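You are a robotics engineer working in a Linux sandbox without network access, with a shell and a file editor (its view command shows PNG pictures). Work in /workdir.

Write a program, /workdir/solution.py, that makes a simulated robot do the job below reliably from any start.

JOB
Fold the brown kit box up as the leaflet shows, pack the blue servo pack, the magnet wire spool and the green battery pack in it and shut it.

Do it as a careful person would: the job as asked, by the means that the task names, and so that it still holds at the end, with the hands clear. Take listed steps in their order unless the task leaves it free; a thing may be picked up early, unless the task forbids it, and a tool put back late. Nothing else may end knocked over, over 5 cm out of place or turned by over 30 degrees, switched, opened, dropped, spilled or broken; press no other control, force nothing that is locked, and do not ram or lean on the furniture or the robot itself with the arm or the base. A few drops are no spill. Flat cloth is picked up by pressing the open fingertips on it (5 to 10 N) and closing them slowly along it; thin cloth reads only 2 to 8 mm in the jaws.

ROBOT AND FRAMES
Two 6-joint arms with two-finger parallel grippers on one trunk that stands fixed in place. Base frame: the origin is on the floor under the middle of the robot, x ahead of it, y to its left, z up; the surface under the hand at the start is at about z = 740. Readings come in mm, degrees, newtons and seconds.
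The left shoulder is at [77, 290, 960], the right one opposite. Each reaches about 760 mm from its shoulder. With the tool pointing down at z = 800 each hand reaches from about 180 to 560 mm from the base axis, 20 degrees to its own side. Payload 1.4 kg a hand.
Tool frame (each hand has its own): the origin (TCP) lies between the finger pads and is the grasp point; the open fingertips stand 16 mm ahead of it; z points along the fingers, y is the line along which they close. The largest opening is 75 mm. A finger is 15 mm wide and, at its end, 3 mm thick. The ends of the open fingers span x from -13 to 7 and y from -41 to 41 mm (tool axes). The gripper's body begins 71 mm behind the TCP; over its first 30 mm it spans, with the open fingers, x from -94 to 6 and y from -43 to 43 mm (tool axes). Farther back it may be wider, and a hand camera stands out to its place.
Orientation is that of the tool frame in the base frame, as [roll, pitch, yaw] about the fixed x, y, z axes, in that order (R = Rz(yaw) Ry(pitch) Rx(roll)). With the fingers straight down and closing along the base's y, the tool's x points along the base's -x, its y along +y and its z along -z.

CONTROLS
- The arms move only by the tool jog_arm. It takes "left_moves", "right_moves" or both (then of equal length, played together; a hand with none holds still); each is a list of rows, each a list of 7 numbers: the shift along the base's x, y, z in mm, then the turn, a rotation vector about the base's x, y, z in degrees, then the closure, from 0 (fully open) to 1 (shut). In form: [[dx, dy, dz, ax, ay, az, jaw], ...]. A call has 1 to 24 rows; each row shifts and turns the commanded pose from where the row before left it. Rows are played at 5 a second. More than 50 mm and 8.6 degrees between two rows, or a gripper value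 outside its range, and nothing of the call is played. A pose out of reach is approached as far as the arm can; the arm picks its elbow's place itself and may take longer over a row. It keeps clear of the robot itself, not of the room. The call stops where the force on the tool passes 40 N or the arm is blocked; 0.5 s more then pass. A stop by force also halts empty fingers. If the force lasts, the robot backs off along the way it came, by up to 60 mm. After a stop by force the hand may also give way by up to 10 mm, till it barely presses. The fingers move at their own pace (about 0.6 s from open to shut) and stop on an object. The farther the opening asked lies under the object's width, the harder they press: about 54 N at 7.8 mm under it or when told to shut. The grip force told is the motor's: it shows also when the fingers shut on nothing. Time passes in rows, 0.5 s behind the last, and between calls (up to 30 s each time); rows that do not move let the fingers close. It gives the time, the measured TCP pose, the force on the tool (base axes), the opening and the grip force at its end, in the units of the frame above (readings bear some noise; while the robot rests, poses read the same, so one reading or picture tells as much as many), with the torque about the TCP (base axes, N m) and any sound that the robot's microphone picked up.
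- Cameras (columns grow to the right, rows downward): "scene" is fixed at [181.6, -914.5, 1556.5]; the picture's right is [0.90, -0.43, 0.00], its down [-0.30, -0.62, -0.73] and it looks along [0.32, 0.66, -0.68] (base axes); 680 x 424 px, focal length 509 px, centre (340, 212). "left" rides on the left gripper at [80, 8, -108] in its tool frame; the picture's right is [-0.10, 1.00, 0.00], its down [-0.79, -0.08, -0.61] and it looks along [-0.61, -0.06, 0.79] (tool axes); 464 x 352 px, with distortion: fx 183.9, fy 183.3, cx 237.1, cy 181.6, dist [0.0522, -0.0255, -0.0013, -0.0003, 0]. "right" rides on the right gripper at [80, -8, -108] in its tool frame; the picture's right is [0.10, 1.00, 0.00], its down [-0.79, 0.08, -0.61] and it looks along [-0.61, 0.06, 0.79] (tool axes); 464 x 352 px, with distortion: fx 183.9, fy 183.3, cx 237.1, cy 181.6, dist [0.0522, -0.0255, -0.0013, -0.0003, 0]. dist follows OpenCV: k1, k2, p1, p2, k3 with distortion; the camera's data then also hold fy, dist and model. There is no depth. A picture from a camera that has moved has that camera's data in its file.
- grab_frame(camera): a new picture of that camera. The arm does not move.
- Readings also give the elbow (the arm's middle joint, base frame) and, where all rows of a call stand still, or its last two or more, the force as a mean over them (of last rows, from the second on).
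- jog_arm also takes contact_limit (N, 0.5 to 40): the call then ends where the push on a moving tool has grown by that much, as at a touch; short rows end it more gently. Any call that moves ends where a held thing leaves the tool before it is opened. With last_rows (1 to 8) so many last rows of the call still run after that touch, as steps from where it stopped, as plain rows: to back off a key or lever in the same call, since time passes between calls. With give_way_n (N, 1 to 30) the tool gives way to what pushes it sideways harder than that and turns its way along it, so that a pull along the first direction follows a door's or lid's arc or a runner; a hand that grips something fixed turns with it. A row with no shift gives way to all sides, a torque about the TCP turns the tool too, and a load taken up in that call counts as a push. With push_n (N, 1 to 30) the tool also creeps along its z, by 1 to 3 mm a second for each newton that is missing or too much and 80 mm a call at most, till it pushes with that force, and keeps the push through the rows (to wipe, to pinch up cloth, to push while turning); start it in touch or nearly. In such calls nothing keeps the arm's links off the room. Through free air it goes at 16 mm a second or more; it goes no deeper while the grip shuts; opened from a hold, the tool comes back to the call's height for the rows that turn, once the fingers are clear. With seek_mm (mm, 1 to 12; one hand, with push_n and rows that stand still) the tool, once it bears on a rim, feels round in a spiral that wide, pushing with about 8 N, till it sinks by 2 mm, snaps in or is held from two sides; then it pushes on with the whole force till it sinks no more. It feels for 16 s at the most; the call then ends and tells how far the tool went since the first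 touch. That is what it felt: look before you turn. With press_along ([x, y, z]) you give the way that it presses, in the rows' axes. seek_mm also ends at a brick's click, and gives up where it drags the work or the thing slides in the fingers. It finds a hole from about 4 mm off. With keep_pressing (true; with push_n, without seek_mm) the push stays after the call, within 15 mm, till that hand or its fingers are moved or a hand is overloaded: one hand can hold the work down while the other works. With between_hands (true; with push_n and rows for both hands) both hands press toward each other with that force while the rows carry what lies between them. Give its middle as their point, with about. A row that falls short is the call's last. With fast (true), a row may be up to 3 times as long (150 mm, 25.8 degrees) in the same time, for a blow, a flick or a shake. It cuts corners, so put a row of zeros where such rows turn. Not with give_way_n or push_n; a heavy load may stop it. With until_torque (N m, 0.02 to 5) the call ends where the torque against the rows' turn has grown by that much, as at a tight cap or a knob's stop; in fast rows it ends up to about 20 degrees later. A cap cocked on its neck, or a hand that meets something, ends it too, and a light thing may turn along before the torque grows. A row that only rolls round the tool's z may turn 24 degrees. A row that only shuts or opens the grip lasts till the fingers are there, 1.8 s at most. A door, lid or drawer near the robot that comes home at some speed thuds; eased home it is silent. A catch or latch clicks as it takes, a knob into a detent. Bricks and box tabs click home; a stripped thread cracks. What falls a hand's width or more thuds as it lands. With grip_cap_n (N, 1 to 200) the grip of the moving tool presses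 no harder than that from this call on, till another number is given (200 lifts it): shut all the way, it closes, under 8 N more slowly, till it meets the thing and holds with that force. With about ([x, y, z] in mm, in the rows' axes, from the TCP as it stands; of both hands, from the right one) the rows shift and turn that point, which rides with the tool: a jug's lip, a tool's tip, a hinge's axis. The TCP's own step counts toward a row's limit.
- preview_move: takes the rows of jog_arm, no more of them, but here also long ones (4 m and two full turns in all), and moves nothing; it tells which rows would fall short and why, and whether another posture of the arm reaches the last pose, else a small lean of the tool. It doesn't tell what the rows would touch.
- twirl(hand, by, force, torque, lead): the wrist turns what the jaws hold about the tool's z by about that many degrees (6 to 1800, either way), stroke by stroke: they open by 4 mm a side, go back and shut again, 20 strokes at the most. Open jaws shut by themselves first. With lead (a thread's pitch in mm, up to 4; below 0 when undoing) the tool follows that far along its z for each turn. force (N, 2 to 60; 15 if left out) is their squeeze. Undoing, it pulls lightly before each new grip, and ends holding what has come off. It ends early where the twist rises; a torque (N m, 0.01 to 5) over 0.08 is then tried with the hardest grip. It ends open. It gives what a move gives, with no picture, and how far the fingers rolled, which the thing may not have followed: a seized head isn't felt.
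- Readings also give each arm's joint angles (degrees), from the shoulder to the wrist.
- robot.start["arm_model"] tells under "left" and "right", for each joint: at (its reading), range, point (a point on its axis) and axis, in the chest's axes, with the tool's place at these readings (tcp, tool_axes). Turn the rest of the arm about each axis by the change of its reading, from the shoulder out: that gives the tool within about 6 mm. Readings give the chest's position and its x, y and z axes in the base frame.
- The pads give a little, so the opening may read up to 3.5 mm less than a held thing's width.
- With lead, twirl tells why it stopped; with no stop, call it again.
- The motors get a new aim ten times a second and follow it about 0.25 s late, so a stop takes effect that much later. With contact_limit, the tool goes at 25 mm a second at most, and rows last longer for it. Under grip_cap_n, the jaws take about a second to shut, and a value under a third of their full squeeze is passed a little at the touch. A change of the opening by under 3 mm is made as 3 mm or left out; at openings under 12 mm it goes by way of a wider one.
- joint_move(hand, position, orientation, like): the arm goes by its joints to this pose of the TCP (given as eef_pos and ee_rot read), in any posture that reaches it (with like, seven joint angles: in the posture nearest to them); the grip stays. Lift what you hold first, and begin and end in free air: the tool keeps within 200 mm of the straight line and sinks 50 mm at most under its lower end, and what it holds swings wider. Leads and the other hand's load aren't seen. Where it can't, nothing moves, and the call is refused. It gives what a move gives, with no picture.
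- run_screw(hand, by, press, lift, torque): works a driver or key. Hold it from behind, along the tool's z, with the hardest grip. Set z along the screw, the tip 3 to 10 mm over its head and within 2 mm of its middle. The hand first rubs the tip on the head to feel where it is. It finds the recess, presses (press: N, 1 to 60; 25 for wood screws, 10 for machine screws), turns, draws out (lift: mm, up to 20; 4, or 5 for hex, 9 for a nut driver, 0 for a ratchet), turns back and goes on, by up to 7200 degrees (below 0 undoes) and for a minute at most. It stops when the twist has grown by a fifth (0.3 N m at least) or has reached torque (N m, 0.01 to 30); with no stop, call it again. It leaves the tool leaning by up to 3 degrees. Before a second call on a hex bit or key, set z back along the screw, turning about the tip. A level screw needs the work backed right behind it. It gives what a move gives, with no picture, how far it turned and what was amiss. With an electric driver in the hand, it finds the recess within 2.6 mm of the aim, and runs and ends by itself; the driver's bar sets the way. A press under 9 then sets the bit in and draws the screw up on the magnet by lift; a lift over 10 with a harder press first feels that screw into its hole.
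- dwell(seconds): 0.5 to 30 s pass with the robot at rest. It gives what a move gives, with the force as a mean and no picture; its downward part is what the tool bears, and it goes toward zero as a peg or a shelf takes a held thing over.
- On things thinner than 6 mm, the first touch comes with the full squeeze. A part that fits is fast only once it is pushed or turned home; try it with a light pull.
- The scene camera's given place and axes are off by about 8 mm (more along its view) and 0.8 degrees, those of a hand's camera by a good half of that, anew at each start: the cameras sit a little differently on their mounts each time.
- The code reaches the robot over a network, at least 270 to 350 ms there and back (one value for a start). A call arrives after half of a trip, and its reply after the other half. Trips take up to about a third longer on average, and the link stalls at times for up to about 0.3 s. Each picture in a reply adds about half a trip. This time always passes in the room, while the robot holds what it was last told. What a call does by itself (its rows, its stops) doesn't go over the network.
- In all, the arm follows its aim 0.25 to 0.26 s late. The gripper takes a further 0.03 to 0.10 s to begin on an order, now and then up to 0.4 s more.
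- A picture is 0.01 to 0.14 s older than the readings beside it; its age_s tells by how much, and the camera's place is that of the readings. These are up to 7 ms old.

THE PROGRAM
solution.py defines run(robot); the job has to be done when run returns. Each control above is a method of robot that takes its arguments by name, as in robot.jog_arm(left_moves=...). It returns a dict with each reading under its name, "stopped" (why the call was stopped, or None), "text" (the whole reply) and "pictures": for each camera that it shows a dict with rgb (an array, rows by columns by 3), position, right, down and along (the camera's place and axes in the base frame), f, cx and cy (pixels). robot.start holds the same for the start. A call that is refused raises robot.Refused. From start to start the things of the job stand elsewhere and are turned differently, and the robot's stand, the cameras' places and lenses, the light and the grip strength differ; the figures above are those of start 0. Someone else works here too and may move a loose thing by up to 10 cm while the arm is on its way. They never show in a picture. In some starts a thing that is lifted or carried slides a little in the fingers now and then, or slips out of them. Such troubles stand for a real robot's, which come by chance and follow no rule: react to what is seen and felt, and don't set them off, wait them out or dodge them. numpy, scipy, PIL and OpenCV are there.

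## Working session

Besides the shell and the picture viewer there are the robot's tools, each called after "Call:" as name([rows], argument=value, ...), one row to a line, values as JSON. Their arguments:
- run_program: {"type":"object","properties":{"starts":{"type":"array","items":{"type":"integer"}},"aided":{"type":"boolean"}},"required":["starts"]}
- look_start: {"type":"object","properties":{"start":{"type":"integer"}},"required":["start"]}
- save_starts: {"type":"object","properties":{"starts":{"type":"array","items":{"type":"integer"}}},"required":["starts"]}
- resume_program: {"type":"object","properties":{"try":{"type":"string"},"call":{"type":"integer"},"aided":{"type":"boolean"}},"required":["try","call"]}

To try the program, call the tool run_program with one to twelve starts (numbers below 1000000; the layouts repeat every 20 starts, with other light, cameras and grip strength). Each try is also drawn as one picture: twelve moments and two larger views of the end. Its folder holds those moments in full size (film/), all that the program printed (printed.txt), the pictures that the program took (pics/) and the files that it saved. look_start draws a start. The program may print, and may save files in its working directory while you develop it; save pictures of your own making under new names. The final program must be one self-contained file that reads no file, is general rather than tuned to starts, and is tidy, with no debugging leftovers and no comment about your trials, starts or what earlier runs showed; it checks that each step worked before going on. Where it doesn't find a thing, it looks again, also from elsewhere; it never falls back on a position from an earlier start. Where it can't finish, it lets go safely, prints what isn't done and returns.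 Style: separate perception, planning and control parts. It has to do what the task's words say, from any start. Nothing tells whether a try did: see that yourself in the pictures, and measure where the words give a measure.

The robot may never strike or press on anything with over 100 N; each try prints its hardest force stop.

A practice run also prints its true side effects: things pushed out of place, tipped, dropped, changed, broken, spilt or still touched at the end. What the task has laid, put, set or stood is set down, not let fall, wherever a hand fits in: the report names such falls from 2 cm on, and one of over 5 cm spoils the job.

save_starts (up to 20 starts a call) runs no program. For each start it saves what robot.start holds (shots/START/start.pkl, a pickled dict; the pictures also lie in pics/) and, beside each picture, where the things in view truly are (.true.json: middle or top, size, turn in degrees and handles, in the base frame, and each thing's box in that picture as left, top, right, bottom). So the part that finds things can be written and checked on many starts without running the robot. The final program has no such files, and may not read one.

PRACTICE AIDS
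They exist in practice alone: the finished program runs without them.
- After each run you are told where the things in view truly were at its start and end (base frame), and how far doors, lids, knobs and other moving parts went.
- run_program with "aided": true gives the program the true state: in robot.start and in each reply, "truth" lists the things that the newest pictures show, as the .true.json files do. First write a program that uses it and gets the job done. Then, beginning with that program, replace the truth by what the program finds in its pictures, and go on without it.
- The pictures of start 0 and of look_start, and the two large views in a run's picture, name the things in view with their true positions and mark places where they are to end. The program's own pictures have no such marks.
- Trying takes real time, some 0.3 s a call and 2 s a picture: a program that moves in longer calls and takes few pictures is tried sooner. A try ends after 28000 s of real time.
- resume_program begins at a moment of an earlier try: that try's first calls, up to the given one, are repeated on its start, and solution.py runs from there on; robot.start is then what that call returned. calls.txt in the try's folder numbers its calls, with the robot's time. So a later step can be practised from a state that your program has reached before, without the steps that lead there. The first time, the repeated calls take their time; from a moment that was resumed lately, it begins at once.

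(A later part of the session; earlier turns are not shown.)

Call:
run_program(starts=[140,141,143,144,146,147,148,151,152,155,157,158], aided=false)

```text
start 140: the program ran to its end; ended at 942 s after 412 calls; force stops 0; side effects: none; picture: runs/098_start140/film.png
truly, at the start (base frame, mm): brown kit box middle [306.0, 16.0, 741.0], turned 166.0 degrees; blue servo pack middle [556.0, 111.0, 752.0], turned 74.0 degrees; brown kit box inside top [305.0, 14.0, 743.0], turned 166.0 degrees; magnet wire spool middle [542.0, 10.0, 751.0], turned 63.0 degrees; green battery pack middle [519.0, -115.0, 751.0], turned 67.0 degrees; brown kit box left lid wing middle [352.0, -199.0, 741.0], turned to 0.0 degrees (shut 90.0, open 0.0); brown kit box inner wall middle [344.0, 166.0, 741.0], turned to 0.0 degrees (shut 90.0, open 0.0); brown kit box wall top middle [337.0, 139.0, 741.0], turned to -0.0 degrees (shut 90.0, open 0.0); brown kit box left back ear middle [386.0, -106.0, 741.0], turned to 0.0 degrees (shut 90.0, open 0.0); brown kit box front wall middle [330.0, 112.0, 741.0], turned to -0.0 degrees (shut 90.0, open 0.0); brown kit box lid middle [258.0, -171.0, 741.0], turned to 0.0 degrees (shut 90.0, open 0.0); brown kit box back wall middle [281.0, -80.0, 741.0], turned to -0.0 degrees (shut 90.0, open 0.0); red t-shirt middle [295.0, 351.0, 775.0], its own corners (two of the hem, then the upper outer ends) [[250.0, 346.0, 743.0], [290.0, 339.0, 741.0], [341.0, 279.0, 741.0], [275.0, 453.0, 741.0]], the middle of its top edge [348.0, 366.0, 747.0], 20% lying open; brown kit box right front ear middle [225.0, 140.0, 741.0], turned to -0.0 degrees (shut 90.0, open 0.0); brown kit box left front ear middle [435.0, 87.0, 741.0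], turned to -0.0 degrees (shut 90.0, open 0.0); brown kit box lid flap middle [236.0, -258.0, 741.0], turned to 0.0 degrees (shut 90.0, open 0.0)
truly, at the end (base frame, mm): brown kit box middle [294.0, -45.0, 741.0], turned -174.0 degrees; blue servo pack middle [266.0, -74.0, 755.0], turned 4.0 degrees; brown kit box inside top [294.0, -47.0, 743.0], turned -174.0 degrees; magnet wire spool middle [329.0, -39.0, 754.0], turned 107.0 degrees; green battery pack middle [262.0, -17.0, 754.0], turned 3.0 degrees; red t-shirt middle [295.0, 351.0, 775.0], its own corners (two of the hem, then the upper outer ends) [[250.0, 346.0, 743.0], [290.0, 339.0, 741.0], [341.0, 279.0, 741.0], [275.0, 453.0, 741.0]], the middle of its top edge [348.0, 366.0, 747.0], 20% lying open; folded blue t-shirt middle [345.0, -403.0, 771.0], turned -90.0 degrees; folded blue t-shirt middle [350.0, -399.0, 750.0], turned -93.0 degrees; brown kit box back wall middle [302.0, -120.0, 766.0], turned to 87.6 degrees (shut 90.0, open 0.0); brown kit box right back ear middle [245.0, -122.0, 766.0], turned to 89.4 degrees (shut 90.0, open 0.0); brown kit box left back ear middle [358.0, -110.0, 766.0], turned to 89.6 degrees (shut 90.0, open 0.0); green t-shirt middle [553.0, 365.0, 775.0], its own corners (two of the hem, then the upper outer ends) [[598.0, 370.0, 743.0], [558.0, 377.0, 741.0], [507.0, 437.0, 741.0], [573.0, 263.0, 741.0]], the middle of its top edge [499.0, 350.0, 747.0], 20% lying open; brown kit box lid middle [295.0, -52.0, 787.0], turned to 94.9 degrees (shut 90.0, open 0.0); brown kit box right lid wing middle [217.0, -57.0, 769.0], turned to 95.8 degrees (shut 90.0, open 0.0); blue tray middle [279.0, -620.0, 757.0], turned -90.0 degrees; brown kit box right side middle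 [210.0, -53.0, 766.0], turned to 90.0 degrees (shut 90.0, open 0.0)
truly, parts that move: brown kit box left lid wing turns from 90 (shut) to 0 (open) degrees: 0 at the start, 0 to 172 on the way, 96.4 at the end; brown kit box inner wall turns from 90 (shut) to 0 (open) degrees: 0 at the start, 0 to 139.8 on the way, 95.3 at the end; brown kit box wall top turns from 90 (shut) to 0 (open) degrees: -0 at the start, -0.4 to 90.3 on the way, 83.9 at the end; brown kit box left back ear turns from 90 (shut) to 0 (open) degrees: 0 at the start, -77.6 to 153.7 on the way, 89.6 at the end; brown kit box front wall turns from 90 (shut) to 0 (open) degrees: -0 at the start, -1.1 to 90.7 on the way, 89.4 at the end; brown kit box lid turns from 90 (shut) to 0 (open) degrees: 0 at the start, -0.3 to 94.9 on the way, 94.9 at the end; brown kit box back wall turns from 90 (shut) to 0 (open) degrees: -0 at the start, -2.2 to 90.5 on the way, 87.6 at the end; brown kit box right front ear turns from 90 (shut) to 0 (open) degrees: -0 at the start, -34.3 to 156.1 on the way, 89.6 at the end

start 141: the program ran to its end; ended at 1092 s after 464 calls; force stops 0; side effects: none; picture: runs/098_start141/film.png
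truly, at the start (base frame, mm): brown kit box middle [305.0, -3.0, 741.0], turned 157.0 degrees; blue servo pack middle [550.0, 15.0, 752.0], turned 24.0 degrees; brown kit box inside top [305.0, -5.0, 743.0], turned 157.0 degrees; magnet wire spool middle [555.0, -72.0, 751.0], turned -3.0 degrees; green battery pack middle [516.0, -203.0, 751.0], turned -10.0 degrees; brown kit box right side middle [205.0, 39.0, 741.0], turned to 0.0 degrees (shut 90.0, open 0.0); brown kit box right front ear middle [245.0, 132.0, 741.0], turned to -0.0 degrees (shut 90.0, open 0.0); brown kit box front wall middle [344.0, 88.0, 741.0], turned to -0.0 degrees (shut 90.0, open 0.0); brown kit box wall top middle [355.0, 114.0, 741.0], turned to -0.0 degrees (shut 90.0, open 0.0); brown kit box inner wall middle [366.0, 139.0, 741.0], turned to -0.0 degrees (shut 90.0, open 0.0); brown kit box right back ear middle [167.0, -52.0, 741.0], turned to 0.0 degrees (shut 90.0, open 0.0); brown kit box back wall middle [267.0, -95.0, 741.0], turned to -0.0 degrees (shut 90.0, open 0.0); brown kit box left side middle [405.0, -46.0, 741.0], turned to -0.0 degrees (shut 90.0, open 0.0); brown kit box left front ear middle [445.0, 47.0, 741.0], turned to -0.0 degrees (shut 90.0, open 0.0); brown kit box left back ear middle [367.0, -137.0, 741.0], turned to 0.0 degrees (shut 90.0, open 0.0); brown kit box lid middle [230.0, -181.0, 741.0], turned to -0.0 degrees (shut 90.0, open 0.0)
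truly, at the end (base frame, mm): brown kit box middle [323.0, 31.0, 741.0], turned -167.0 degrees; blue servo pack middle [302.0, -3.0, 755.0], turned 14.0 degrees; brown kit box inside top [323.0, 29.0, 743.0], turned -167.0 degrees; red t-shirt middle [295.0, 302.0, 775.0], its own corners (two of the hem, then the upper outer ends) [[249.0, 296.0, 743.0], [290.0, 289.0, 741.0], [341.0, 229.0, 741.0], [275.0, 404.0, 741.0]], the middle of its top edge [348.0, 316.0, 747.0], 20% lying open; folded blue t-shirt middle [346.0, -450.0, 771.0], turned -89.0 degrees; folded blue t-shirt middle [349.0, -446.0, 750.0], turned -91.0 degrees; brown kit box wall top middle [307.0, 101.0, 791.0], turned to 83.9 degrees (shut 90.0, open 0.0); brown kit box front wall middle [306.0, 104.0, 766.0], turned to 89.4 degrees (shut 90.0, open 0.0); brown kit box inner wall middle [308.0, 97.0, 767.0], turned to 95.2 degrees (shut 90.0, open 0.0); green t-shirt middle [553.0, 315.0, 775.0], its own corners (two of the hem, then the upper outer ends) [[598.0, 320.0, 743.0], [557.0, 327.0, 741.0], [507.0, 387.0, 741.0], [573.0, 213.0, 741.0]], the middle of its top edge [499.0, 301.0, 747.0], 20% lying open; brown kit box lid flap middle [309.0, 92.0, 764.0], turned to 84.8 degrees (shut 90.0, open 0.0); brown kit box right front ear middle [253.0, 88.0, 766.0], turned to 89.6 degrees (shut 90.0, open 0.0); brown kit box right back ear middle [284.0, -51.0, 766.0], turned to 89.7 degrees (shut 90.0, open 0.0); brown kit box back wall middle [340.0, -43.0, 766.0], turned to 87.6 degrees (shut 90.0, open 0.0); brown kit box lid middle [324.0, 24.0, 787.0], turned to 94.9 degrees (shut 90.0, open 0.0); brown kit box left side middle [405.0, 50.0, 766.0], turned to 89.7 degrees (shut 90.0, open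 0.0)
truly, parts that move: brown kit box right side turns from 90 (shut) to 0 (open) degrees: 0 at the start, 0 to 148.9 on the way, 89.7 at the end; brown kit box right front ear turns from 90 (shut) to 0 (open) degrees: -0 at the start, -28.4 to 156 on the way, 89.6 at the end; brown kit box front wall turns from 90 (shut) to 0 (open) degrees: -0 at the start, -0.6 to 90.7 on the way, 89.4 at the end; brown kit box wall top turns from 90 (shut) to 0 (open) degrees: -0 at the start, -2 to 90.4 on the way, 83.9 at the end; brown kit box inner wall turns from 90 (shut) to 0 (open) degrees: -0 at the start, -0 to 136.1 on the way, 95.2 at the end; brown kit box right back ear turns from 90 (shut) to 0 (open) degrees: 0 at the start, -28.6 to 151 on the way, 89.7 at the end; brown kit box back wall turns from 90 (shut) to 0 (open) degrees: -0 at the start, -2.1 to 90.5 on the way, 87.6 at the end; brown kit box left side turns from 90 (shut) to 0 (open) degrees: -0 at the start, -0 to 146.7 on the way, 89.7 at the end

start 143: the program ran to its end; ended at 527 s after 206 calls; force stops 4, the hardest at 40 N; side effects: none; picture: runs/098_start143/film.png
truly, at the start (base frame, mm): brown kit box middle [342.0, 33.0, 741.0], turned 155.0 degrees; blue servo pack middle [525.0, 123.0, 752.0], turned 157.0 degrees; brown kit box inside top [341.0, 31.0, 743.0], turned 155.0 degrees; magnet wire spool middle [520.0, -7.0, 751.0], turned -102.0 degrees; green battery pack middle [545.0, -137.0, 751.0], turned -77.0 degrees; brown kit box right front ear middle [286.0, 169.0, 741.0], turned to -0.0 degrees (shut 90.0, open 0.0); brown kit box front wall middle [384.0, 123.0, 741.0], turned to -0.0 degrees (shut 90.0, open 0.0); brown kit box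 wall top middle [395.0, 148.0, 741.0], turned to -0.0 degrees (shut 90.0, open 0.0); brown kit box right side middle [243.0, 78.0, 741.0], turned to -0.0 degrees (shut 90.0, open 0.0); brown kit box inner wall middle [407.0, 173.0, 741.0], turned to 0.0 degrees (shut 90.0, open 0.0); red t-shirt middle [294.0, 352.0, 774.0], its own corners (two of the hem, then the upper outer ends) [[249.0, 346.0, 743.0], [290.0, 339.0, 741.0], [341.0, 280.0, 741.0], [275.0, 454.0, 741.0]], the middle of its top edge [348.0, 366.0, 747.0], 21% lying open; brown kit box lid middle [261.0, -143.0, 741.0], turned to 0.0 degrees (shut 90.0, open 0.0); brown kit box left lid wing middle [349.0, -187.0, 741.0], turned to 0.0 degrees (shut 90.0, open 0.0); brown kit box back wall middle [300.0, -58.0, 741.0], turned to -0.0 degrees (shut 90.0, open 0.0); brown kit box left back ear middle [399.0, -103.0, 741.0], turned to 0.0 degrees (shut 90.0, open 0.0); brown kit box lid flap middle [224.0, -224.0, 741.0], turned to 0.0 degrees (shut 90.0, open 0.0)
truly, at the end (base frame, mm): brown kit box middle [441.0, 34.0, 742.0], turned 154.0 degrees; blue servo pack middle [628.0, 87.0, 752.0], turned 160.0 degrees; brown kit box inside top [441.0, 33.0, 743.0], turned 154.0 degrees; magnet wire spool middle [587.0, -29.0, 751.0], turned -68.0 degrees; green battery pack middle [569.0, -139.0, 751.0], turned -75.0 degrees; red t-shirt middle [294.0, 352.0, 774.0], its own corners (two of the hem, then the upper outer ends) [[249.0, 346.0, 743.0], [290.0, 339.0, 741.0], [341.0, 280.0, 741.0], [275.0, 454.0, 741.0]], the middle of its top edge [348.0, 366.0, 747.0], 21% lying open; folded blue t-shirt middle [346.0, -400.0, 771.0], turned -89.0 degrees; folded blue t-shirt middle [349.0, -396.0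, 750.0], turned -91.0 degrees; brown kit box lid flap middle [322.0, -213.0, 758.0], turned to 54.2 degrees (shut 90.0, open 0.0); brown kit box right front ear middle [401.0, 164.0, 765.0], turned to -11.8 degrees (shut 90.0, open 0.0); green t-shirt middle [553.0, 365.0, 775.0], its own corners (two of the hem, then the upper outer ends) [[598.0, 370.0, 743.0], [557.0, 377.0, 741.0], [507.0, 437.0, 741.0], [573.0, 263.0, 741.0]], the middle of its top edge [499.0, 351.0, 747.0], 20% lying open; brown kit box lid middle [357.0, -140.0, 741.0], turned to 0.0 degrees (shut 90.0, open 0.0); brown kit box left lid wing middle [444.0, -185.0, 742.0], turned to 0.5 degrees (shut 90.0, open 0.0); brown kit box right side middle [363.0, 72.0, 766.0], turned to 83.6 degrees (shut 90.0, open 0.0); brown kit box inner wall middle [509.0, 173.0, 742.0], turned to 0.5 degrees (shut 90.0, open 0.0); blue tray middle [279.0, -620.0, 757.0], turned -90.0 degrees
truly, parts that move: brown kit box right front ear turns from 90 (shut) to 0 (open) degrees: -0 at the start, -20.8 to 0.2 on the way, -11.8 at the end; brown kit box front wall turns from 90 (shut) to 0 (open) degrees: -0 at the start, -1.8 to 1.1 on the way, 0 at the end; brown kit box wall top turns from 90 (shut) to 0 (open) degrees: -0 at the start, -0.2 to 1.1 on the way, 0.4 at the end; brown kit box right side turns from 90 (shut) to 0 (open) degrees: -0 at the start, -0 to 146.3 on the way, 83.6 at the end; brown kit box inner wall turns from 90 (shut) to 0 (open) degrees: 0 at the start, -0.2 to 1.4 on the way, 0.5 at the end; brown kit box lid turns from 90 (shut) to 0 (open) degrees: 0 at the start, -0.1 to 0.2 on the way, 0 at the end; brown kit box left lid wing turns from 90 (shut) to 0 (open) degrees: 0 at the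 start, 0 to 0.5 on the way, 0.5 at the end; brown kit box back wall turns from 90 (shut) to 0 (open) degrees: -0 at the start, -0.9 to 0.5 on the way, -0 at the end
Not done: folding in the ears, rolling the front wall over, folding the lid's flap and wings, raising the back wall, packing the blue servo pack, packing the magnet wire spool, packing the green battery pack, shutting the lid.  Cause: there is no room for the hand.

start 144: the program ran to its end; ended at 1024 s after 432 calls; force stops 0; side effects: none; picture: runs/098_start144/film.png
truly, at the start (base frame, mm): brown kit box middle [281.0, -13.0, 741.0], turned -177.0 degrees; blue servo pack middle [539.0, 60.0, 752.0], turned -81.0 degrees; brown kit box inside top [281.0, -15.0, 743.0], turned -177.0 degrees; magnet wire spool middle [549.0, -86.0, 751.0], turned -148.0 degrees; green battery pack middle [519.0, -194.0, 751.0], turned -91.0 degrees; brown kit box lid middle [292.0, -206.0, 741.0], turned to 0.0 degrees (shut 90.0, open 0.0); brown kit box left lid wing middle [390.0, -204.0, 741.0], turned to 0.0 degrees (shut 90.0, open 0.0); brown kit box lid flap middle [297.0, -295.0, 741.0], turned to 0.0 degrees (shut 90.0, open 0.0); brown kit box back wall middle [287.0, -112.0, 741.0], turned to -0.0 degrees (shut 90.0, open 0.0); brown kit box left back ear middle [395.0, -106.0, 741.0], turned to 0.0 degrees (shut 90.0, open 0.0); brown kit box right lid wing middle [194.0, -215.0, 741.0], turned to 0.0 degrees (shut 90.0, open 0.0); brown kit box front wall middle [276.0, 86.0, 741.0], turned to -0.0 degrees (shut 90.0, open 0.0); brown kit box wall top middle [274.0, 114.0, 741.0], turned to -0.0 degrees (shut 90.0, open 0.0); brown kit box inner wall middle [273.0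, 141.0, 741.0], turned to 0.0 degrees (shut 90.0, open 0.0); brown kit box right back ear middle [179.0, -118.0, 741.0], turned to 0.0 degrees (shut 90.0, open 0.0); brown kit box right front ear middle [167.0, 81.0, 741.0], turned to -0.0 degrees (shut 90.0, open 0.0)
truly, at the end (base frame, mm): brown kit box middle [338.0, 20.0, 741.0], turned -172.0 degrees; blue servo pack middle [312.0, -14.0, 755.0], turned 2.0 degrees; brown kit box inside top [338.0, 19.0, 743.0], turned -172.0 degrees; magnet wire spool middle [370.0, 27.0, 754.0], turned 172.0 degrees; red t-shirt middle [295.0, 301.0, 775.0], its own corners (two of the hem, then the upper outer ends) [[250.0, 296.0, 743.0], [290.0, 289.0, 741.0], [341.0, 229.0, 741.0], [275.0, 403.0, 741.0]], the middle of its top edge [349.0, 316.0, 747.0], 20% lying open; folded blue t-shirt middle [344.0, -452.0, 771.0], turned -86.0 degrees; folded blue t-shirt middle [349.0, -448.0, 750.0], turned -89.0 degrees; brown kit box wall top middle [328.0, 91.0, 791.0], turned to 82.3 degrees (shut 90.0, open 0.0); brown kit box front wall middle [327.0, 94.0, 766.0], turned to 89.5 degrees (shut 90.0, open 0.0); brown kit box inner wall middle [328.0, 87.0, 767.0], turned to 97.0 degrees (shut 90.0, open 0.0); green t-shirt middle [553.0, 314.0, 775.0], its own corners (two of the hem, then the upper outer ends) [[598.0, 320.0, 743.0], [558.0, 327.0, 741.0], [507.0, 387.0, 741.0], [573.0, 213.0, 741.0]], the middle of its top edge [499.0, 300.0, 747.0], 20% lying open; brown kit box lid flap middle [329.0, 83.0, 764.0], turned to 84.4 degrees (shut 90.0, open 0.0); brown kit box right back ear middle [293.0, -59.0, 766.0], turned to 89.4 degrees (shut 90.0, open 0.0); brown kit box back wall middle [349.0, -55.0, 766.0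], turned to 87.6 degrees (shut 90.0, open 0.0); brown kit box left back ear middle [405.0, -42.0, 766.0], turned to 89.6 degrees (shut 90.0, open 0.0); brown kit box lid middle [339.0, 13.0, 787.0], turned to 95.1 degrees (shut 90.0, open 0.0)
truly, parts that move: brown kit box lid turns from 90 (shut) to 0 (open) degrees: 0 at the start, -0.1 to 95.1 on the way, 95.1 at the end; brown kit box left lid wing turns from 90 (shut) to 0 (open) degrees: 0 at the start, 0 to 166.2 on the way, 93.2 at the end; brown kit box lid flap turns from 90 (shut) to 0 (open) degrees: 0 at the start, 0 to 113.8 on the way, 84.4 at the end; brown kit box back wall turns from 90 (shut) to 0 (open) degrees: -0 at the start, -1 to 90.5 on the way, 87.6 at the end; brown kit box left back ear turns from 90 (shut) to 0 (open) degrees: 0 at the start, -23.3 to 154.7 on the way, 89.6 at the end; brown kit box right lid wing turns from 90 (shut) to 0 (open) degrees: 0 at the start, 0 to 172 on the way, 96.4 at the end; brown kit box front wall turns from 90 (shut) to 0 (open) degrees: -0 at the start, -0.2 to 90.7 on the way, 89.5 at the end; brown kit box wall top turns from 90 (shut) to 0 (open) degrees: -0 at the start, -0.5 to 89.6 on the way, 82.3 at the end

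start 146: the program ran to its end; ended at 1142 s after 461 calls; force stops 0; side effects: none; picture: runs/098_start146/film.png
truly, at the start (base frame, mm): brown kit box middle [327.0, -20.0, 741.0], turned -177.0 degrees; blue servo pack middle [599.0, 72.0, 752.0], turned -62.0 degrees; brown kit box inside top [327.0, -22.0, 743.0], turned -177.0 degrees; magnet wire spool middle [586.0, -22.0, 751.0], turned 109.0 degrees; green battery pack middle [574.0, -161.0, 751.0], turned 86.0 degrees; brown kit box lid middle [338.0, -213.0, 741.0], turned to 0.0 degrees (shut 90.0, open 0.0); brown kit box back wall middle [332.0, -119.0, 741.0], turned to -0.0 degrees (shut 90.0, open 0.0); brown kit box left lid wing middle [436.0, -211.0, 741.0], turned to 0.0 degrees (shut 90.0, open 0.0); brown kit box right lid wing middle [240.0, -221.0, 741.0], turned to 0.0 degrees (shut 90.0, open 0.0); brown kit box lid flap middle [342.0, -302.0, 741.0], turned to 0.0 degrees (shut 90.0, open 0.0); brown kit box left back ear middle [441.0, -113.0, 741.0], turned to 0.0 degrees (shut 90.0, open 0.0); brown kit box right back ear middle [224.0, -125.0, 741.0], turned to 0.0 degrees (shut 90.0, open 0.0); brown kit box right front ear middle [213.0, 74.0, 741.0], turned to -0.0 degrees (shut 90.0, open 0.0); brown kit box wall top middle [320.0, 107.0, 741.0], turned to -0.0 degrees (shut 90.0, open 0.0); brown kit box front wall middle [321.0, 79.0, 741.0], turned to -0.0 degrees (shut 90.0, open 0.0); brown kit box inner wall middle [318.0, 134.0, 741.0], turned to 0.0 degrees (shut 90.0, open 0.0)
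truly, at the end (base frame, mm): brown kit box middle [306.0, 31.0, 741.0], turned -154.0 degrees; blue servo pack middle [292.0, -8.0, 755.0], turned -151.0 degrees; brown kit box inside top [306.0, 29.0, 743.0], turned -154.0 degrees; magnet wire spool middle [331.0, 42.0, 754.0], turned 164.0 degrees; red t-shirt middle [345.0, 301.0, 775.0], its own corners (two of the hem, then the upper outer ends) [[300.0, 296.0, 743.0], [340.0, 289.0, 741.0], [391.0, 229.0, 741.0], [325.0, 403.0, 741.0]], the middle of its top edge [399.0, 316.0, 747.0], 20% lying open; folded blue t-shirt middle [396.0, -450.0, 771.0], turned -89.0 degrees; folded blue t-shirt middle [399.0, -446.0, 750.0], turned -91.0 degrees; brown kit box wall top middle [275.0, 95.0, 791.0], turned to 84.4 degrees (shut 90.0, open 0.0); brown kit box front wall middle [273.0, 98.0, 766.0], turned to 89.4 degrees (shut 90.0, open 0.0); brown kit box inner wall middle [276.0, 92.0, 767.0], turned to 94.7 degrees (shut 90.0, open 0.0); brown kit box lid flap middle [278.0, 88.0, 764.0], turned to 84.6 degrees (shut 90.0, open 0.0); brown kit box left side middle [381.0, 67.0, 766.0], turned to 89.7 degrees (shut 90.0, open 0.0); brown kit box left lid wing middle [377.0, 60.0, 769.0], turned to 96.6 degrees (shut 90.0, open 0.0); brown kit box right back ear middle [286.0, -58.0, 766.0], turned to 89.4 degrees (shut 90.0, open 0.0); brown kit box lid middle [309.0, 24.0, 787.0], turned to 95.0 degrees (shut 90.0, open 0.0); green t-shirt middle [603.0, 314.0, 775.0], its own corners (two of the hem, then the upper outer ends) [[648.0, 320.0, 743.0], [608.0, 327.0, 741.0], [557.0, 387.0, 741.0], [623.0, 213.0, 741.0]], the middle of its top edge [549.0, 300.0, 747.0], 20% lying open
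truly, parts that move: brown kit box lid turns from 90 (shut) to 0 (open) degrees: 0 at the start, -0.2 to 95 on the way, 95 at the end; brown kit box back wall turns from 90 (shut) to 0 (open) degrees: -0 at the start, -2.1 to 90.5 on the way, 87.7 at the end; brown kit box left lid wing turns from 90 (shut) to 0 (open) degrees: 0 at the start, 0 to 171.8 on the way, 96.6 at the end; brown kit box right lid wing turns from 90 (shut) to 0 (open) degrees: 0 at the start, 0 to 167.3 on the way, 93.9 at the end; brown kit box lid flap turns from 90 (shut) to 0 (open) degrees: 0 at the start, 0 to 113.2 on the way, 84.6 at the end; brown kit box left back ear turns from 90 (shut) to 0 (open) degrees: 0 at the start, -27.1 to 152.2 on the way, 89.8 at the end; brown kit box right back ear turns from 90 (shut) to 0 (open) degrees: 0 at the start, -26.4 to 156.8 on the way, 89.4 at the end; brown kit box right front ear turns from 90 (shut) to 0 (open) degrees: -0 at the start, -26.1 to 156.7 on the way, 89.6 at the end

start 147: the program ran to its end; ended at 1065 s after 465 calls; force stops 0; side effects: none; picture: runs/098_start147/film.png
truly, at the start (base frame, mm): brown kit box middle [335.0, -9.0, 741.0], turned -175.0 degrees; blue servo pack middle [527.0, 30.0, 752.0], turned 91.0 degrees; brown kit box inside top [335.0, -10.0, 743.0], turned -175.0 degrees; magnet wire spool middle [554.0, -98.0, 751.0], turned -24.0 degrees; green battery pack middle [541.0, -191.0, 751.0], turned 165.0 degrees; brown kit box lid middle [353.0, -201.0, 741.0], turned to 0.0 degrees (shut 90.0, open 0.0); brown kit box back wall middle [345.0, -107.0, 741.0], turned to -0.0 degrees (shut 90.0, open 0.0); brown kit box left lid wing middle [451.0, -195.0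, 741.0], turned to 0.0 degrees (shut 90.0, open 0.0); brown kit box right lid wing middle [256.0, -213.0, 741.0], turned to 0.0 degrees (shut 90.0, open 0.0); brown kit box lid flap middle [362.0, -290.0, 741.0], turned to 0.0 degrees (shut 90.0, open 0.0); brown kit box left back ear middle [452.0, -97.0, 741.0], turned to 0.0 degrees (shut 90.0, open 0.0); brown kit box right back ear middle [237.0, -117.0, 741.0], turned to 0.0 degrees (shut 90.0, open 0.0); brown kit box right front ear middle [218.0, 81.0, 741.0], turned to -0.0 degrees (shut 90.0, open 0.0); brown kit box front wall middle [326.0, 90.0, 741.0], turned to -0.0 degrees (shut 90.0, open 0.0); brown kit box wall top middle [323.0, 118.0, 741.0], turned to -0.0 degrees (shut 90.0, open 0.0); brown kit box inner wall middle [321.0, 145.0, 741.0], turned to 0.0 degrees (shut 90.0, open 0.0)
truly, at the end (base frame, mm): brown kit box middle [352.0, 9.0, 741.0], turned -168.0 degrees; blue servo pack middle [327.0, -25.0, 755.0], turned -169.0 degrees; brown kit box inside top [353.0, 7.0, 743.0], turned -168.0 degrees; magnet wire spool middle [391.0, 19.0, 754.0], turned -78.0 degrees; red t-shirt middle [295.0, 301.0, 775.0], its own corners (two of the hem, then the upper outer ends) [[250.0, 296.0, 743.0], [290.0, 289.0, 741.0], [341.0, 229.0, 741.0], [275.0, 403.0, 741.0]], the middle of its top edge [349.0, 316.0, 747.0], 20% lying open; folded blue t-shirt middle [346.0, -450.0, 771.0], turned -89.0 degrees; folded blue t-shirt middle [349.0, -446.0, 750.0], turned -91.0 degrees; green t-shirt middle [553.0, 315.0, 775.0], its own corners (two of the hem, then the upper outer ends) [[598.0, 320.0, 743.0], [558.0, 327.0, 741.0], [507.0, 387.0, 741.0], [573.0, 213.0, 741.0]], the middle of its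 top edge [499.0, 300.0, 747.0], 20% lying open; brown kit box wall top middle [338.0, 79.0, 791.0], turned to 80.9 degrees (shut 90.0, open 0.0); brown kit box front wall middle [337.0, 82.0, 766.0], turned to 89.5 degrees (shut 90.0, open 0.0); brown kit box inner wall middle [339.0, 75.0, 767.0], turned to 98.2 degrees (shut 90.0, open 0.0); brown kit box back wall middle [368.0, -65.0, 766.0], turned to 87.6 degrees (shut 90.0, open 0.0); brown kit box left back ear middle [423.0, -49.0, 766.0], turned to 89.8 degrees (shut 90.0, open 0.0); brown kit box right lid wing middle [277.0, -11.0, 770.0], turned to 95.2 degrees (shut 90.0, open 0.0); brown kit box right side middle [270.0, -8.0, 766.0], turned to 89.9 degrees (shut 90.0, open 0.0); brown kit box lid middle [354.0, 2.0, 789.0], turned to 93.9 degrees (shut 90.0, open 0.0)
truly, parts that move: brown kit box lid turns from 90 (shut) to 0 (open) degrees: 0 at the start, -0.2 to 94 on the way, 93.9 at the end; brown kit box back wall turns from 90 (shut) to 0 (open) degrees: -0 at the start, -3.3 to 90.5 on the way, 87.6 at the end; brown kit box left lid wing turns from 90 (shut) to 0 (open) degrees: 0 at the start, 0 to 170.4 on the way, 95.2 at the end; brown kit box right lid wing turns from 90 (shut) to 0 (open) degrees: 0 at the start, 0 to 171.8 on the way, 95.2 at the end; brown kit box lid flap turns from 90 (shut) to 0 (open) degrees: 0 at the start, 0 to 115.9 on the way, 85.8 at the end; brown kit box left back ear turns from 90 (shut) to 0 (open) degrees: 0 at the start, -31.6 to 149.1 on the way, 89.8 at the end; brown kit box right back ear turns from 90 (shut) to 0 (open) degrees: 0 at the start, -28.4 to 158 on the way, 89.4 at the end; brown kit box right front ear turns from 90 (shut) to 0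 (open) degrees: -0 at the start, -28.2 to 156.8 on the way, 89.6 at the end

start 148: the program ran to its end; ended at 1104 s after 454 calls; force stops 1, the hardest at 40 N; side effects: none; picture: runs/098_start148/film.png
truly, at the start (base frame, mm): brown kit box middle [340.0, 105.0, 741.0], turned -176.0 degrees; blue servo pack middle [556.0, 125.0, 752.0], turned 101.0 degrees; brown kit box inside top [340.0, 104.0, 743.0], turned -176.0 degrees; magnet wire spool middle [507.0, 4.0, 751.0], turned -4.0 degrees; green battery pack middle [524.0, -105.0, 751.0], turned 173.0 degrees; brown kit box right lid wing middle [256.0, -98.0, 741.0], turned to 0.0 degrees (shut 90.0, open 0.0); brown kit box lid middle [354.0, -87.0, 741.0], turned to 0.0 degrees (shut 90.0, open 0.0); brown kit box lid flap middle [361.0, -177.0, 741.0], turned to 0.0 degrees (shut 90.0, open 0.0); brown kit box back wall middle [347.0, 6.0, 741.0], turned to -0.0 degrees (shut 90.0, open 0.0); brown kit box right back ear middle [239.0, -1.0, 741.0], turned to 0.0 degrees (shut 90.0, open 0.0); brown kit box left lid wing middle [452.0, -83.0, 741.0], turned to 0.0 degrees (shut 90.0, open 0.0); brown kit box front wall middle [332.0, 204.0, 741.0], turned to -0.0 degrees (shut 90.0, open 0.0); brown kit box right front ear middle [224.0, 197.0, 741.0], turned to -0.0 degrees (shut 90.0, open 0.0); brown kit box wall top middle [330.0, 232.0, 741.0], turned to -0.0 degrees (shut 90.0, open 0.0); brown kit box inner wall middle [328.0, 260.0, 741.0], turned to 0.0 degrees (shut 90.0, open 0.0); brown kit box right side middle [231.0, 97.0, 741.0], turned to -0.0 degrees (shut 90.0, open 0.0)
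truly, at the end (base frame, mm): brown kit box middle [287.0, -1.0, 741.0], turned -167.0 degrees; blue servo pack middle [265.0, -36.0, 755.0], turned -169.0 degrees; brown kit box inside top [287.0, -3.0, 743.0], turned -167.0 degrees; magnet wire spool middle [321.0, 9.0, 754.0], turned 15.0 degrees; green battery pack middle [251.0, 16.0, 754.0], turned -169.0 degrees; folded blue t-shirt middle [347.0, -357.0, 771.0], turned -90.0 degrees; red t-shirt middle [295.0, 402.0, 775.0], its own corners (two of the hem, then the upper outer ends) [[250.0, 396.0, 743.0], [290.0, 389.0, 741.0], [341.0, 329.0, 741.0], [275.0, 503.0, 741.0]], the middle of its top edge [349.0, 416.0, 747.0], 20% lying open; folded blue t-shirt middle [351.0, -353.0, 750.0], turned -93.0 degrees; blue tray middle [279.0, -570.0, 757.0], turned -90.0 degrees; brown kit box wall top middle [271.0, 69.0, 791.0], turned to 83.6 degrees (shut 90.0, open 0.0); green t-shirt middle [553.0, 415.0, 775.0], its own corners (two of the hem, then the upper outer ends) [[598.0, 420.0, 743.0], [558.0, 427.0, 741.0], [507.0, 487.0, 741.0], [573.0, 313.0, 741.0]], the middle of its top edge [499.0, 400.0, 747.0], 20% lying open; brown kit box left front ear middle [325.0, 81.0, 766.0], turned to 89.6 degrees (shut 90.0, open 0.0); brown kit box right back ear middle [247.0, -83.0, 766.0], turned to 90.0 degrees (shut 90.0, open 0.0); brown kit box front wall middle [270.0, 72.0, 766.0], turned to 89.4 degrees (shut 90.0, open 0.0); brown kit box back wall middle [304.0, -75.0, 766.0], turned to 88.0 degrees (shut 90.0, open 0.0); brown kit box inner wall middle [272.0, 65.0, 767.0], turned to 95.5 degrees (shut 90.0, open 0.0)
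truly, parts that move: brown kit box right lid wing turns from 90 (shut) to 0 (open) degrees: 0 at the start, 0 to 167.1 on the way, 93.7 at the end; brown kit box lid turns from 90 (shut) to 0 (open) degrees: 0 at the start, -0.2 to 94.7 on the way, 94.7 at the end; brown kit box lid flap turns from 90 (shut) to 0 (open) degrees: 0 at the start, 0 to 113.4 on the way, 85.2 at the end; brown kit box back wall turns from 90 (shut) to 0 (open) degrees: -0 at the start, -1 to 90.5 on the way, 88 at the end; brown kit box right back ear turns from 90 (shut) to 0 (open) degrees: 0 at the start, -29.9 to 157.7 on the way, 90 at the end; brown kit box left lid wing turns from 90 (shut) to 0 (open) degrees: 0 at the start, 0 to 167.9 on the way, 94 at the end; brown kit box front wall turns from 90 (shut) to 0 (open) degrees: -0 at the start, -2.2 to 90.7 on the way, 89.4 at the end; brown kit box right front ear turns from 90 (shut) to 0 (open) degrees: -0 at the start, -29.6 to 149.6 on the way, 89.6 at the end

start 151: the program ran to its end; ended at 454 s after 181 calls; force stops 1, the hardest at 41 N; side effects: none; picture: runs/098_start151/film.png
truly, at the start (base frame, mm): brown kit box middle [336.0, 101.0, 741.0], turned -178.0 degrees; blue servo pack middle [576.0, 175.0, 752.0], turned 99.0 degrees; brown kit box inside top [336.0, 99.0, 743.0], turned -178.0 degrees; magnet wire spool middle [606.0, 42.0, 751.0], turned 34.0 degrees; green battery pack middle [553.0, -61.0, 751.0], turned 89.0 degrees; brown kit box front wall middle [333.0, 200.0, 741.0], turned to -0.0 degrees (shut 90.0, open 0.0); brown kit box wall top middle [332.0, 228.0, 741.0], turned to -0.0 degrees (shut 90.0, open 0.0); brown kit box inner wall middle [331.0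, 255.0, 741.0], turned to 0.0 degrees (shut 90.0, open 0.0); brown kit box left front ear middle [441.0, 204.0, 741.0], turned to -0.0 degrees (shut 90.0, open 0.0); brown kit box right front ear middle [224.0, 198.0, 741.0], turned to -0.0 degrees (shut 90.0, open 0.0); brown kit box left side middle [444.0, 104.0, 741.0], turned to -0.0 degrees (shut 90.0, open 0.0); brown kit box right side middle [227.0, 97.0, 741.0], turned to -0.0 degrees (shut 90.0, open 0.0); brown kit box right lid wing middle [243.0, -99.0, 741.0], turned to 0.0 degrees (shut 90.0, open 0.0); brown kit box right back ear middle [230.0, -1.0, 741.0], turned to 0.0 degrees (shut 90.0, open 0.0); brown kit box lid middle [341.0, -93.0, 741.0], turned to 0.0 degrees (shut 90.0, open 0.0); brown kit box back wall middle [339.0, 1.0, 741.0], turned to -0.0 degrees (shut 90.0, open 0.0)
truly, at the end (base frame, mm): brown kit box middle [340.0, 109.0, 742.0], turned -179.0 degrees; blue servo pack middle [576.0, 175.0, 752.0], turned 99.0 degrees; brown kit box inside top [340.0, 107.0, 743.0], turned -179.0 degrees; magnet wire spool middle [606.0, 42.0, 751.0], turned 34.0 degrees; green battery pack middle [553.0, -61.0, 751.0], turned 89.0 degrees; folded blue t-shirt middle [394.0, -305.0, 771.0], turned -87.0 degrees; red t-shirt middle [345.0, 452.0, 775.0], its own corners (two of the hem, then the upper outer ends) [[299.0, 446.0, 743.0], [340.0, 439.0, 741.0], [391.0, 380.0, 741.0], [325.0, 554.0, 741.0]], the middle of its top edge [398.0, 466.0, 747.0], 20% lying open; folded blue t-shirt middle [399.0, -301.0, 750.0], turned -89.0 degrees; brown kit box inner wall middle [338.0, 264.0, 742.0], turned to 0.2 degrees (shut 90.0, open 0.0); brown kit box right front ear middle [249.0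, 208.0, 766.0], turned to -8.4 degrees (shut 90.0, open 0.0); brown kit box wall top middle [338.0, 236.0, 742.0], turned to -0.2 degrees (shut 90.0, open 0.0); brown kit box front wall middle [338.0, 208.0, 742.0], turned to -0.0 degrees (shut 90.0, open 0.0); blue tray middle [329.0, -520.0, 757.0], turned -90.0 degrees; brown kit box left front ear middle [440.0, 205.0, 766.0], turned to -36.2 degrees (shut 90.0, open 0.0); brown kit box lid flap middle [344.0, -174.0, 742.0], turned to -0.0 degrees (shut 90.0, open 0.0); brown kit box right side middle [254.0, 108.0, 766.0], turned to 86.2 degrees (shut 90.0, open 0.0)
truly, parts that move: brown kit box front wall turns from 90 (shut) to 0 (open) degrees: -0 at the start, -0 to 0.4 on the way, -0 at the end; brown kit box wall top turns from 90 (shut) to 0 (open) degrees: -0 at the start, -0.2 to -0 on the way, -0.2 at the end; brown kit box inner wall turns from 90 (shut) to 0 (open) degrees: 0 at the start, 0 to 0.3 on the way, 0.2 at the end; brown kit box left front ear turns from 90 (shut) to 0 (open) degrees: -0 at the start, -65.6 to -0 on the way, -36.2 at the end; brown kit box right front ear turns from 90 (shut) to 0 (open) degrees: -0 at the start, -26.7 to 0.7 on the way, -8.4 at the end; brown kit box left side turns from 90 (shut) to 0 (open) degrees: -0 at the start, -0 to 156.3 on the way, 89 at the end; brown kit box right side turns from 90 (shut) to 0 (open) degrees: -0 at the start, -0 to 148.1 on the way, 86.2 at the end; brown kit box right lid wing turns from 90 (shut) to 0 (open) degrees: 0 at the start, 0 to 0.1 on the way, 0.1 at the end
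Not done: folding in the ears, rolling the front wall over, folding the lid's flap and wings, raising the back wall, packing the blue servo pack, packing the magnet wire spool, packing the green battery pack, shutting the lid.  Cause: the right hand finds no way to its place.

start 152: the program ran to its end; ended at 986 s after 419 calls; force stops 0; side effects: none; picture: runs/098_start152/film.png
truly, at the start (base frame, mm): brown kit box middle [298.0, 78.0, 741.0], turned -145.0 degrees; blue servo pack middle [551.0, 172.0, 752.0], turned 88.0 degrees; brown kit box inside top [299.0, 77.0, 743.0], turned -145.0 degrees; magnet wire spool middle [535.0, 24.0, 751.0], turned -67.0 degrees; green battery pack middle [553.0, -116.0, 751.0], turned 123.0 degrees; brown kit box right back ear middle [265.0, -65.0, 741.0], turned to 0.0 degrees (shut 90.0, open 0.0); brown kit box front wall middle [241.0, 160.0, 741.0], turned to -0.0 degrees (shut 90.0, open 0.0); brown kit box wall top middle [225.0, 182.0, 741.0], turned to -0.0 degrees (shut 90.0, open 0.0); brown kit box left front ear middle [330.0, 223.0, 741.0], turned to -0.0 degrees (shut 90.0, open 0.0); brown kit box right lid wing middle [330.0, -139.0, 741.0], turned to 0.0 degrees (shut 90.0, open 0.0); brown kit box inner wall middle [210.0, 205.0, 741.0], turned to 0.0 degrees (shut 90.0, open 0.0); brown kit box left side middle [387.0, 140.0, 741.0], turned to -0.0 degrees (shut 90.0, open 0.0); brown kit box right side middle [209.0, 16.0, 741.0], turned to -0.0 degrees (shut 90.0, open 0.0); brown kit box back wall middle [355.0, -3.0, 741.0], turned to -0.0 degrees (shut 90.0, open 0.0); brown kit box lid middle [409.0, -80.0, 741.0], turned to 0.0 degrees (shut 90.0, open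 0.0); brown kit box right front ear middle [152.0, 98.0, 741.0], turned to -0.0 degrees (shut 90.0, open 0.0)
truly, at the end (base frame, mm): brown kit box middle [329.0, 46.0, 741.0], turned -158.0 degrees; blue servo pack middle [312.0, 8.0, 755.0], turned 23.0 degrees; brown kit box inside top [330.0, 44.0, 743.0], turned -158.0 degrees; magnet wire spool middle [362.0, 63.0, 754.0], turned -30.0 degrees; red t-shirt middle [295.0, 402.0, 775.0], its own corners (two of the hem, then the upper outer ends) [[250.0, 396.0, 743.0], [290.0, 389.0, 741.0], [341.0, 329.0, 741.0], [275.0, 503.0, 741.0]], the middle of its top edge [349.0, 416.0, 747.0], 20% lying open; folded blue t-shirt middle [344.0, -355.0, 771.0], turned -91.0 degrees; folded blue t-shirt middle [349.0, -352.0, 750.0], turned -93.0 degrees; brown kit box wall top middle [302.0, 112.0, 791.0], turned to 83.6 degrees (shut 90.0, open 0.0); brown kit box front wall middle [301.0, 115.0, 766.0], turned to 89.4 degrees (shut 90.0, open 0.0); brown kit box inner wall middle [304.0, 109.0, 767.0], turned to 95.5 degrees (shut 90.0, open 0.0); brown kit box lid flap middle [306.0, 105.0, 766.0], turned to 85.5 degrees (shut 90.0, open 0.0); blue tray middle [279.0, -570.0, 757.0], turned -90.0 degrees; green t-shirt middle [553.0, 415.0, 775.0], its own corners (two of the hem, then the upper outer ends) [[598.0, 420.0, 743.0], [558.0, 427.0, 741.0], [507.0, 487.0, 741.0], [573.0, 313.0, 741.0]], the middle of its top edge [499.0, 400.0, 747.0], 20% lying open; brown kit box left side middle [407.0, 77.0, 766.0], turned to 89.5 degrees (shut 90.0, open 0.0); brown kit box left lid wing middle [403.0, 71.0, 770.0], turned to 96.3 degrees (shut 90.0, open 0.0); brown kit box lid middle [332.0, 39.0, 788.0],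 turned to 94.2 degrees (shut 90.0, open 0.0)
truly, parts that move: brown kit box right back ear turns from 90 (shut) to 0 (open) degrees: 0 at the start, -34 to 157.5 on the way, 89.6 at the end; brown kit box front wall turns from 90 (shut) to 0 (open) degrees: -0 at the start, -0.8 to 90.6 on the way, 89.4 at the end; brown kit box wall top turns from 90 (shut) to 0 (open) degrees: -0 at the start, -0.4 to 87.8 on the way, 83.6 at the end; brown kit box left front ear turns from 90 (shut) to 0 (open) degrees: -0 at the start, -27.8 to 155.4 on the way, 89.6 at the end; brown kit box right lid wing turns from 90 (shut) to 0 (open) degrees: 0 at the start, 0 to 172 on the way, 96.4 at the end; brown kit box inner wall turns from 90 (shut) to 0 (open) degrees: 0 at the start, 0 to 132.2 on the way, 95.5 at the end; brown kit box left side turns from 90 (shut) to 0 (open) degrees: -0 at the start, -0 to 148.7 on the way, 89.5 at the end; brown kit box right side turns from 90 (shut) to 0 (open) degrees: -0 at the start, -0 to 150.5 on the way, 89.5 at the end

start 155: the program ran to its end; ended at 1179 s after 487 calls; force stops 0; side effects: none; picture: runs/098_start155/film.png
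truly, at the start (base frame, mm): brown kit box middle [370.0, 62.0, 741.0], turned -179.0 degrees; blue servo pack middle [599.0, 108.0, 752.0], turned 80.0 degrees; brown kit box inside top [370.0, 60.0, 743.0], turned -179.0 degrees; magnet wire spool middle [598.0, -19.0, 751.0], turned 16.0 degrees; green battery pack middle [564.0, -115.0, 751.0], turned -117.0 degrees; brown kit box inner wall middle [367.0, 216.0, 741.0], turned to 0.0 degrees (shut 90.0, open 0.0); brown kit box wall top middle [367.0, 189.0, 741.0], turned to -0.0 degrees (shut 90.0, open 0.0); brown kit box lid middle [374.0, -132.0, 741.0], turned to 0.0 degrees (shut 90.0, open 0.0); brown kit box lid flap middle [376.0, -221.0, 741.0], turned to 0.0 degrees (shut 90.0, open 0.0); brown kit box front wall middle [368.0, 161.0, 741.0], turned to -0.0 degrees (shut 90.0, open 0.0); brown kit box right lid wing middle [276.0, -137.0, 741.0], turned to 0.0 degrees (shut 90.0, open 0.0); brown kit box right front ear middle [259.0, 160.0, 741.0], turned to -0.0 degrees (shut 90.0, open 0.0); brown kit box left lid wing middle [472.0, -133.0, 741.0], turned to 0.0 degrees (shut 90.0, open 0.0); brown kit box back wall middle [372.0, -38.0, 741.0], turned to -0.0 degrees (shut 90.0, open 0.0); brown kit box left front ear middle [476.0, 164.0, 741.0], turned to -0.0 degrees (shut 90.0, open 0.0); folded blue t-shirt middle [396.0, -350.0, 771.0], turned -89.0 degrees
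truly, at the end (base frame, mm): brown kit box middle [337.0, -97.0, 741.0], turned 174.0 degrees; magnet wire spool middle [381.0, -98.0, 754.0], turned -38.0 degrees; green battery pack middle [306.0, -67.0, 754.0], turned 169.0 degrees; red t-shirt middle [345.0, 402.0, 775.0], its own corners (two of the hem, then the upper outer ends) [[300.0, 396.0, 743.0], [340.0, 389.0, 741.0], [391.0, 329.0, 741.0], [325.0, 503.0, 741.0]], the middle of its top edge [399.0, 416.0, 747.0], 20% lying open; folded blue t-shirt middle [396.0, -350.0, 771.0], turned -89.0 degrees; folded blue t-shirt middle [399.0, -346.0, 750.0], turned -91.0 degrees; brown kit box back wall middle [330.0, -172.0, 766.0], turned to 88.3 degrees (shut 90.0, open 0.0); brown kit box left back ear middle [386.0, -174.0, 766.0], turned to 90.3 degrees (shut 90.0, open 0.0); brown kit box lid middle [337.0, -104.0, 787.0], turned to 94.4 degrees (shut 90.0, open 0.0); blue tray middle [329.0, -570.0, 757.0], turned -90.0 degrees; brown kit box right lid wing middle [260.0, -94.0, 769.0], turned to 96.1 degrees (shut 90.0, open 0.0); brown kit box right side middle [253.0, -89.0, 766.0], turned to 89.6 degrees (shut 90.0, open 0.0); brown kit box left side middle [421.0, -106.0, 766.0], turned to 89.7 degrees (shut 90.0, open 0.0); brown kit box wall top middle [344.0, -26.0, 791.0], turned to 85.5 degrees (shut 90.0, open 0.0); green t-shirt middle [603.0, 415.0, 775.0], its own corners (two of the hem, then the upper outer ends) [[648.0, 420.0, 743.0], [608.0, 427.0, 741.0], [557.0, 487.0, 741.0], [623.0, 313.0, 741.0]], the middle of its top edge [549.0, 400.0, 747.0], 20% lying open; brown kit box inner wall middle [344.0, -30.0, 767.0], turned to 93.6 degrees (shut 90.0, open 0.0)
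truly, parts that move: brown kit box inner wall turns from 90 (shut) to 0 (open) degrees: 0 at the start, 0 to 136.7 on the way, 93.6 at the end; brown kit box wall top turns from 90 (shut) to 0 (open) degrees: -0 at the start, -0.5 to 89.4 on the way, 85.5 at the end; brown kit box lid turns from 90 (shut) to 0 (open) degrees: 0 at the start, -0.3 to 94.4 on the way, 94.4 at the end; brown kit box lid flap turns from 90 (shut) to 0 (open) degrees: 0 at the start, 0 to 113.5 on the way, 85.7 at the end; brown kit box front wall turns from 90 (shut) to 0 (open) degrees: -0 at the start, -0.5 to 90.6 on the way, 89.4 at the end; brown kit box right lid wing turns from 90 (shut) to 0 (open) degrees: 0 at the start, 0 to 171.2 on the way, 96.1 at the end; brown kit box right front ear turns from 90 (shut) to 0 (open) degrees: -0 at the start, -21 to 156.9 on the way, 89.6 at the end; brown kit box left lid wing turns from 90 (shut) to 0 (open) degrees: 0 at the start, 0 to 170.9 on the way, 96 at the end

start 157: the program ran to its end; ended at 1225 s after 506 calls; force stops 0; side effects: none; picture: runs/098_start157/film.png
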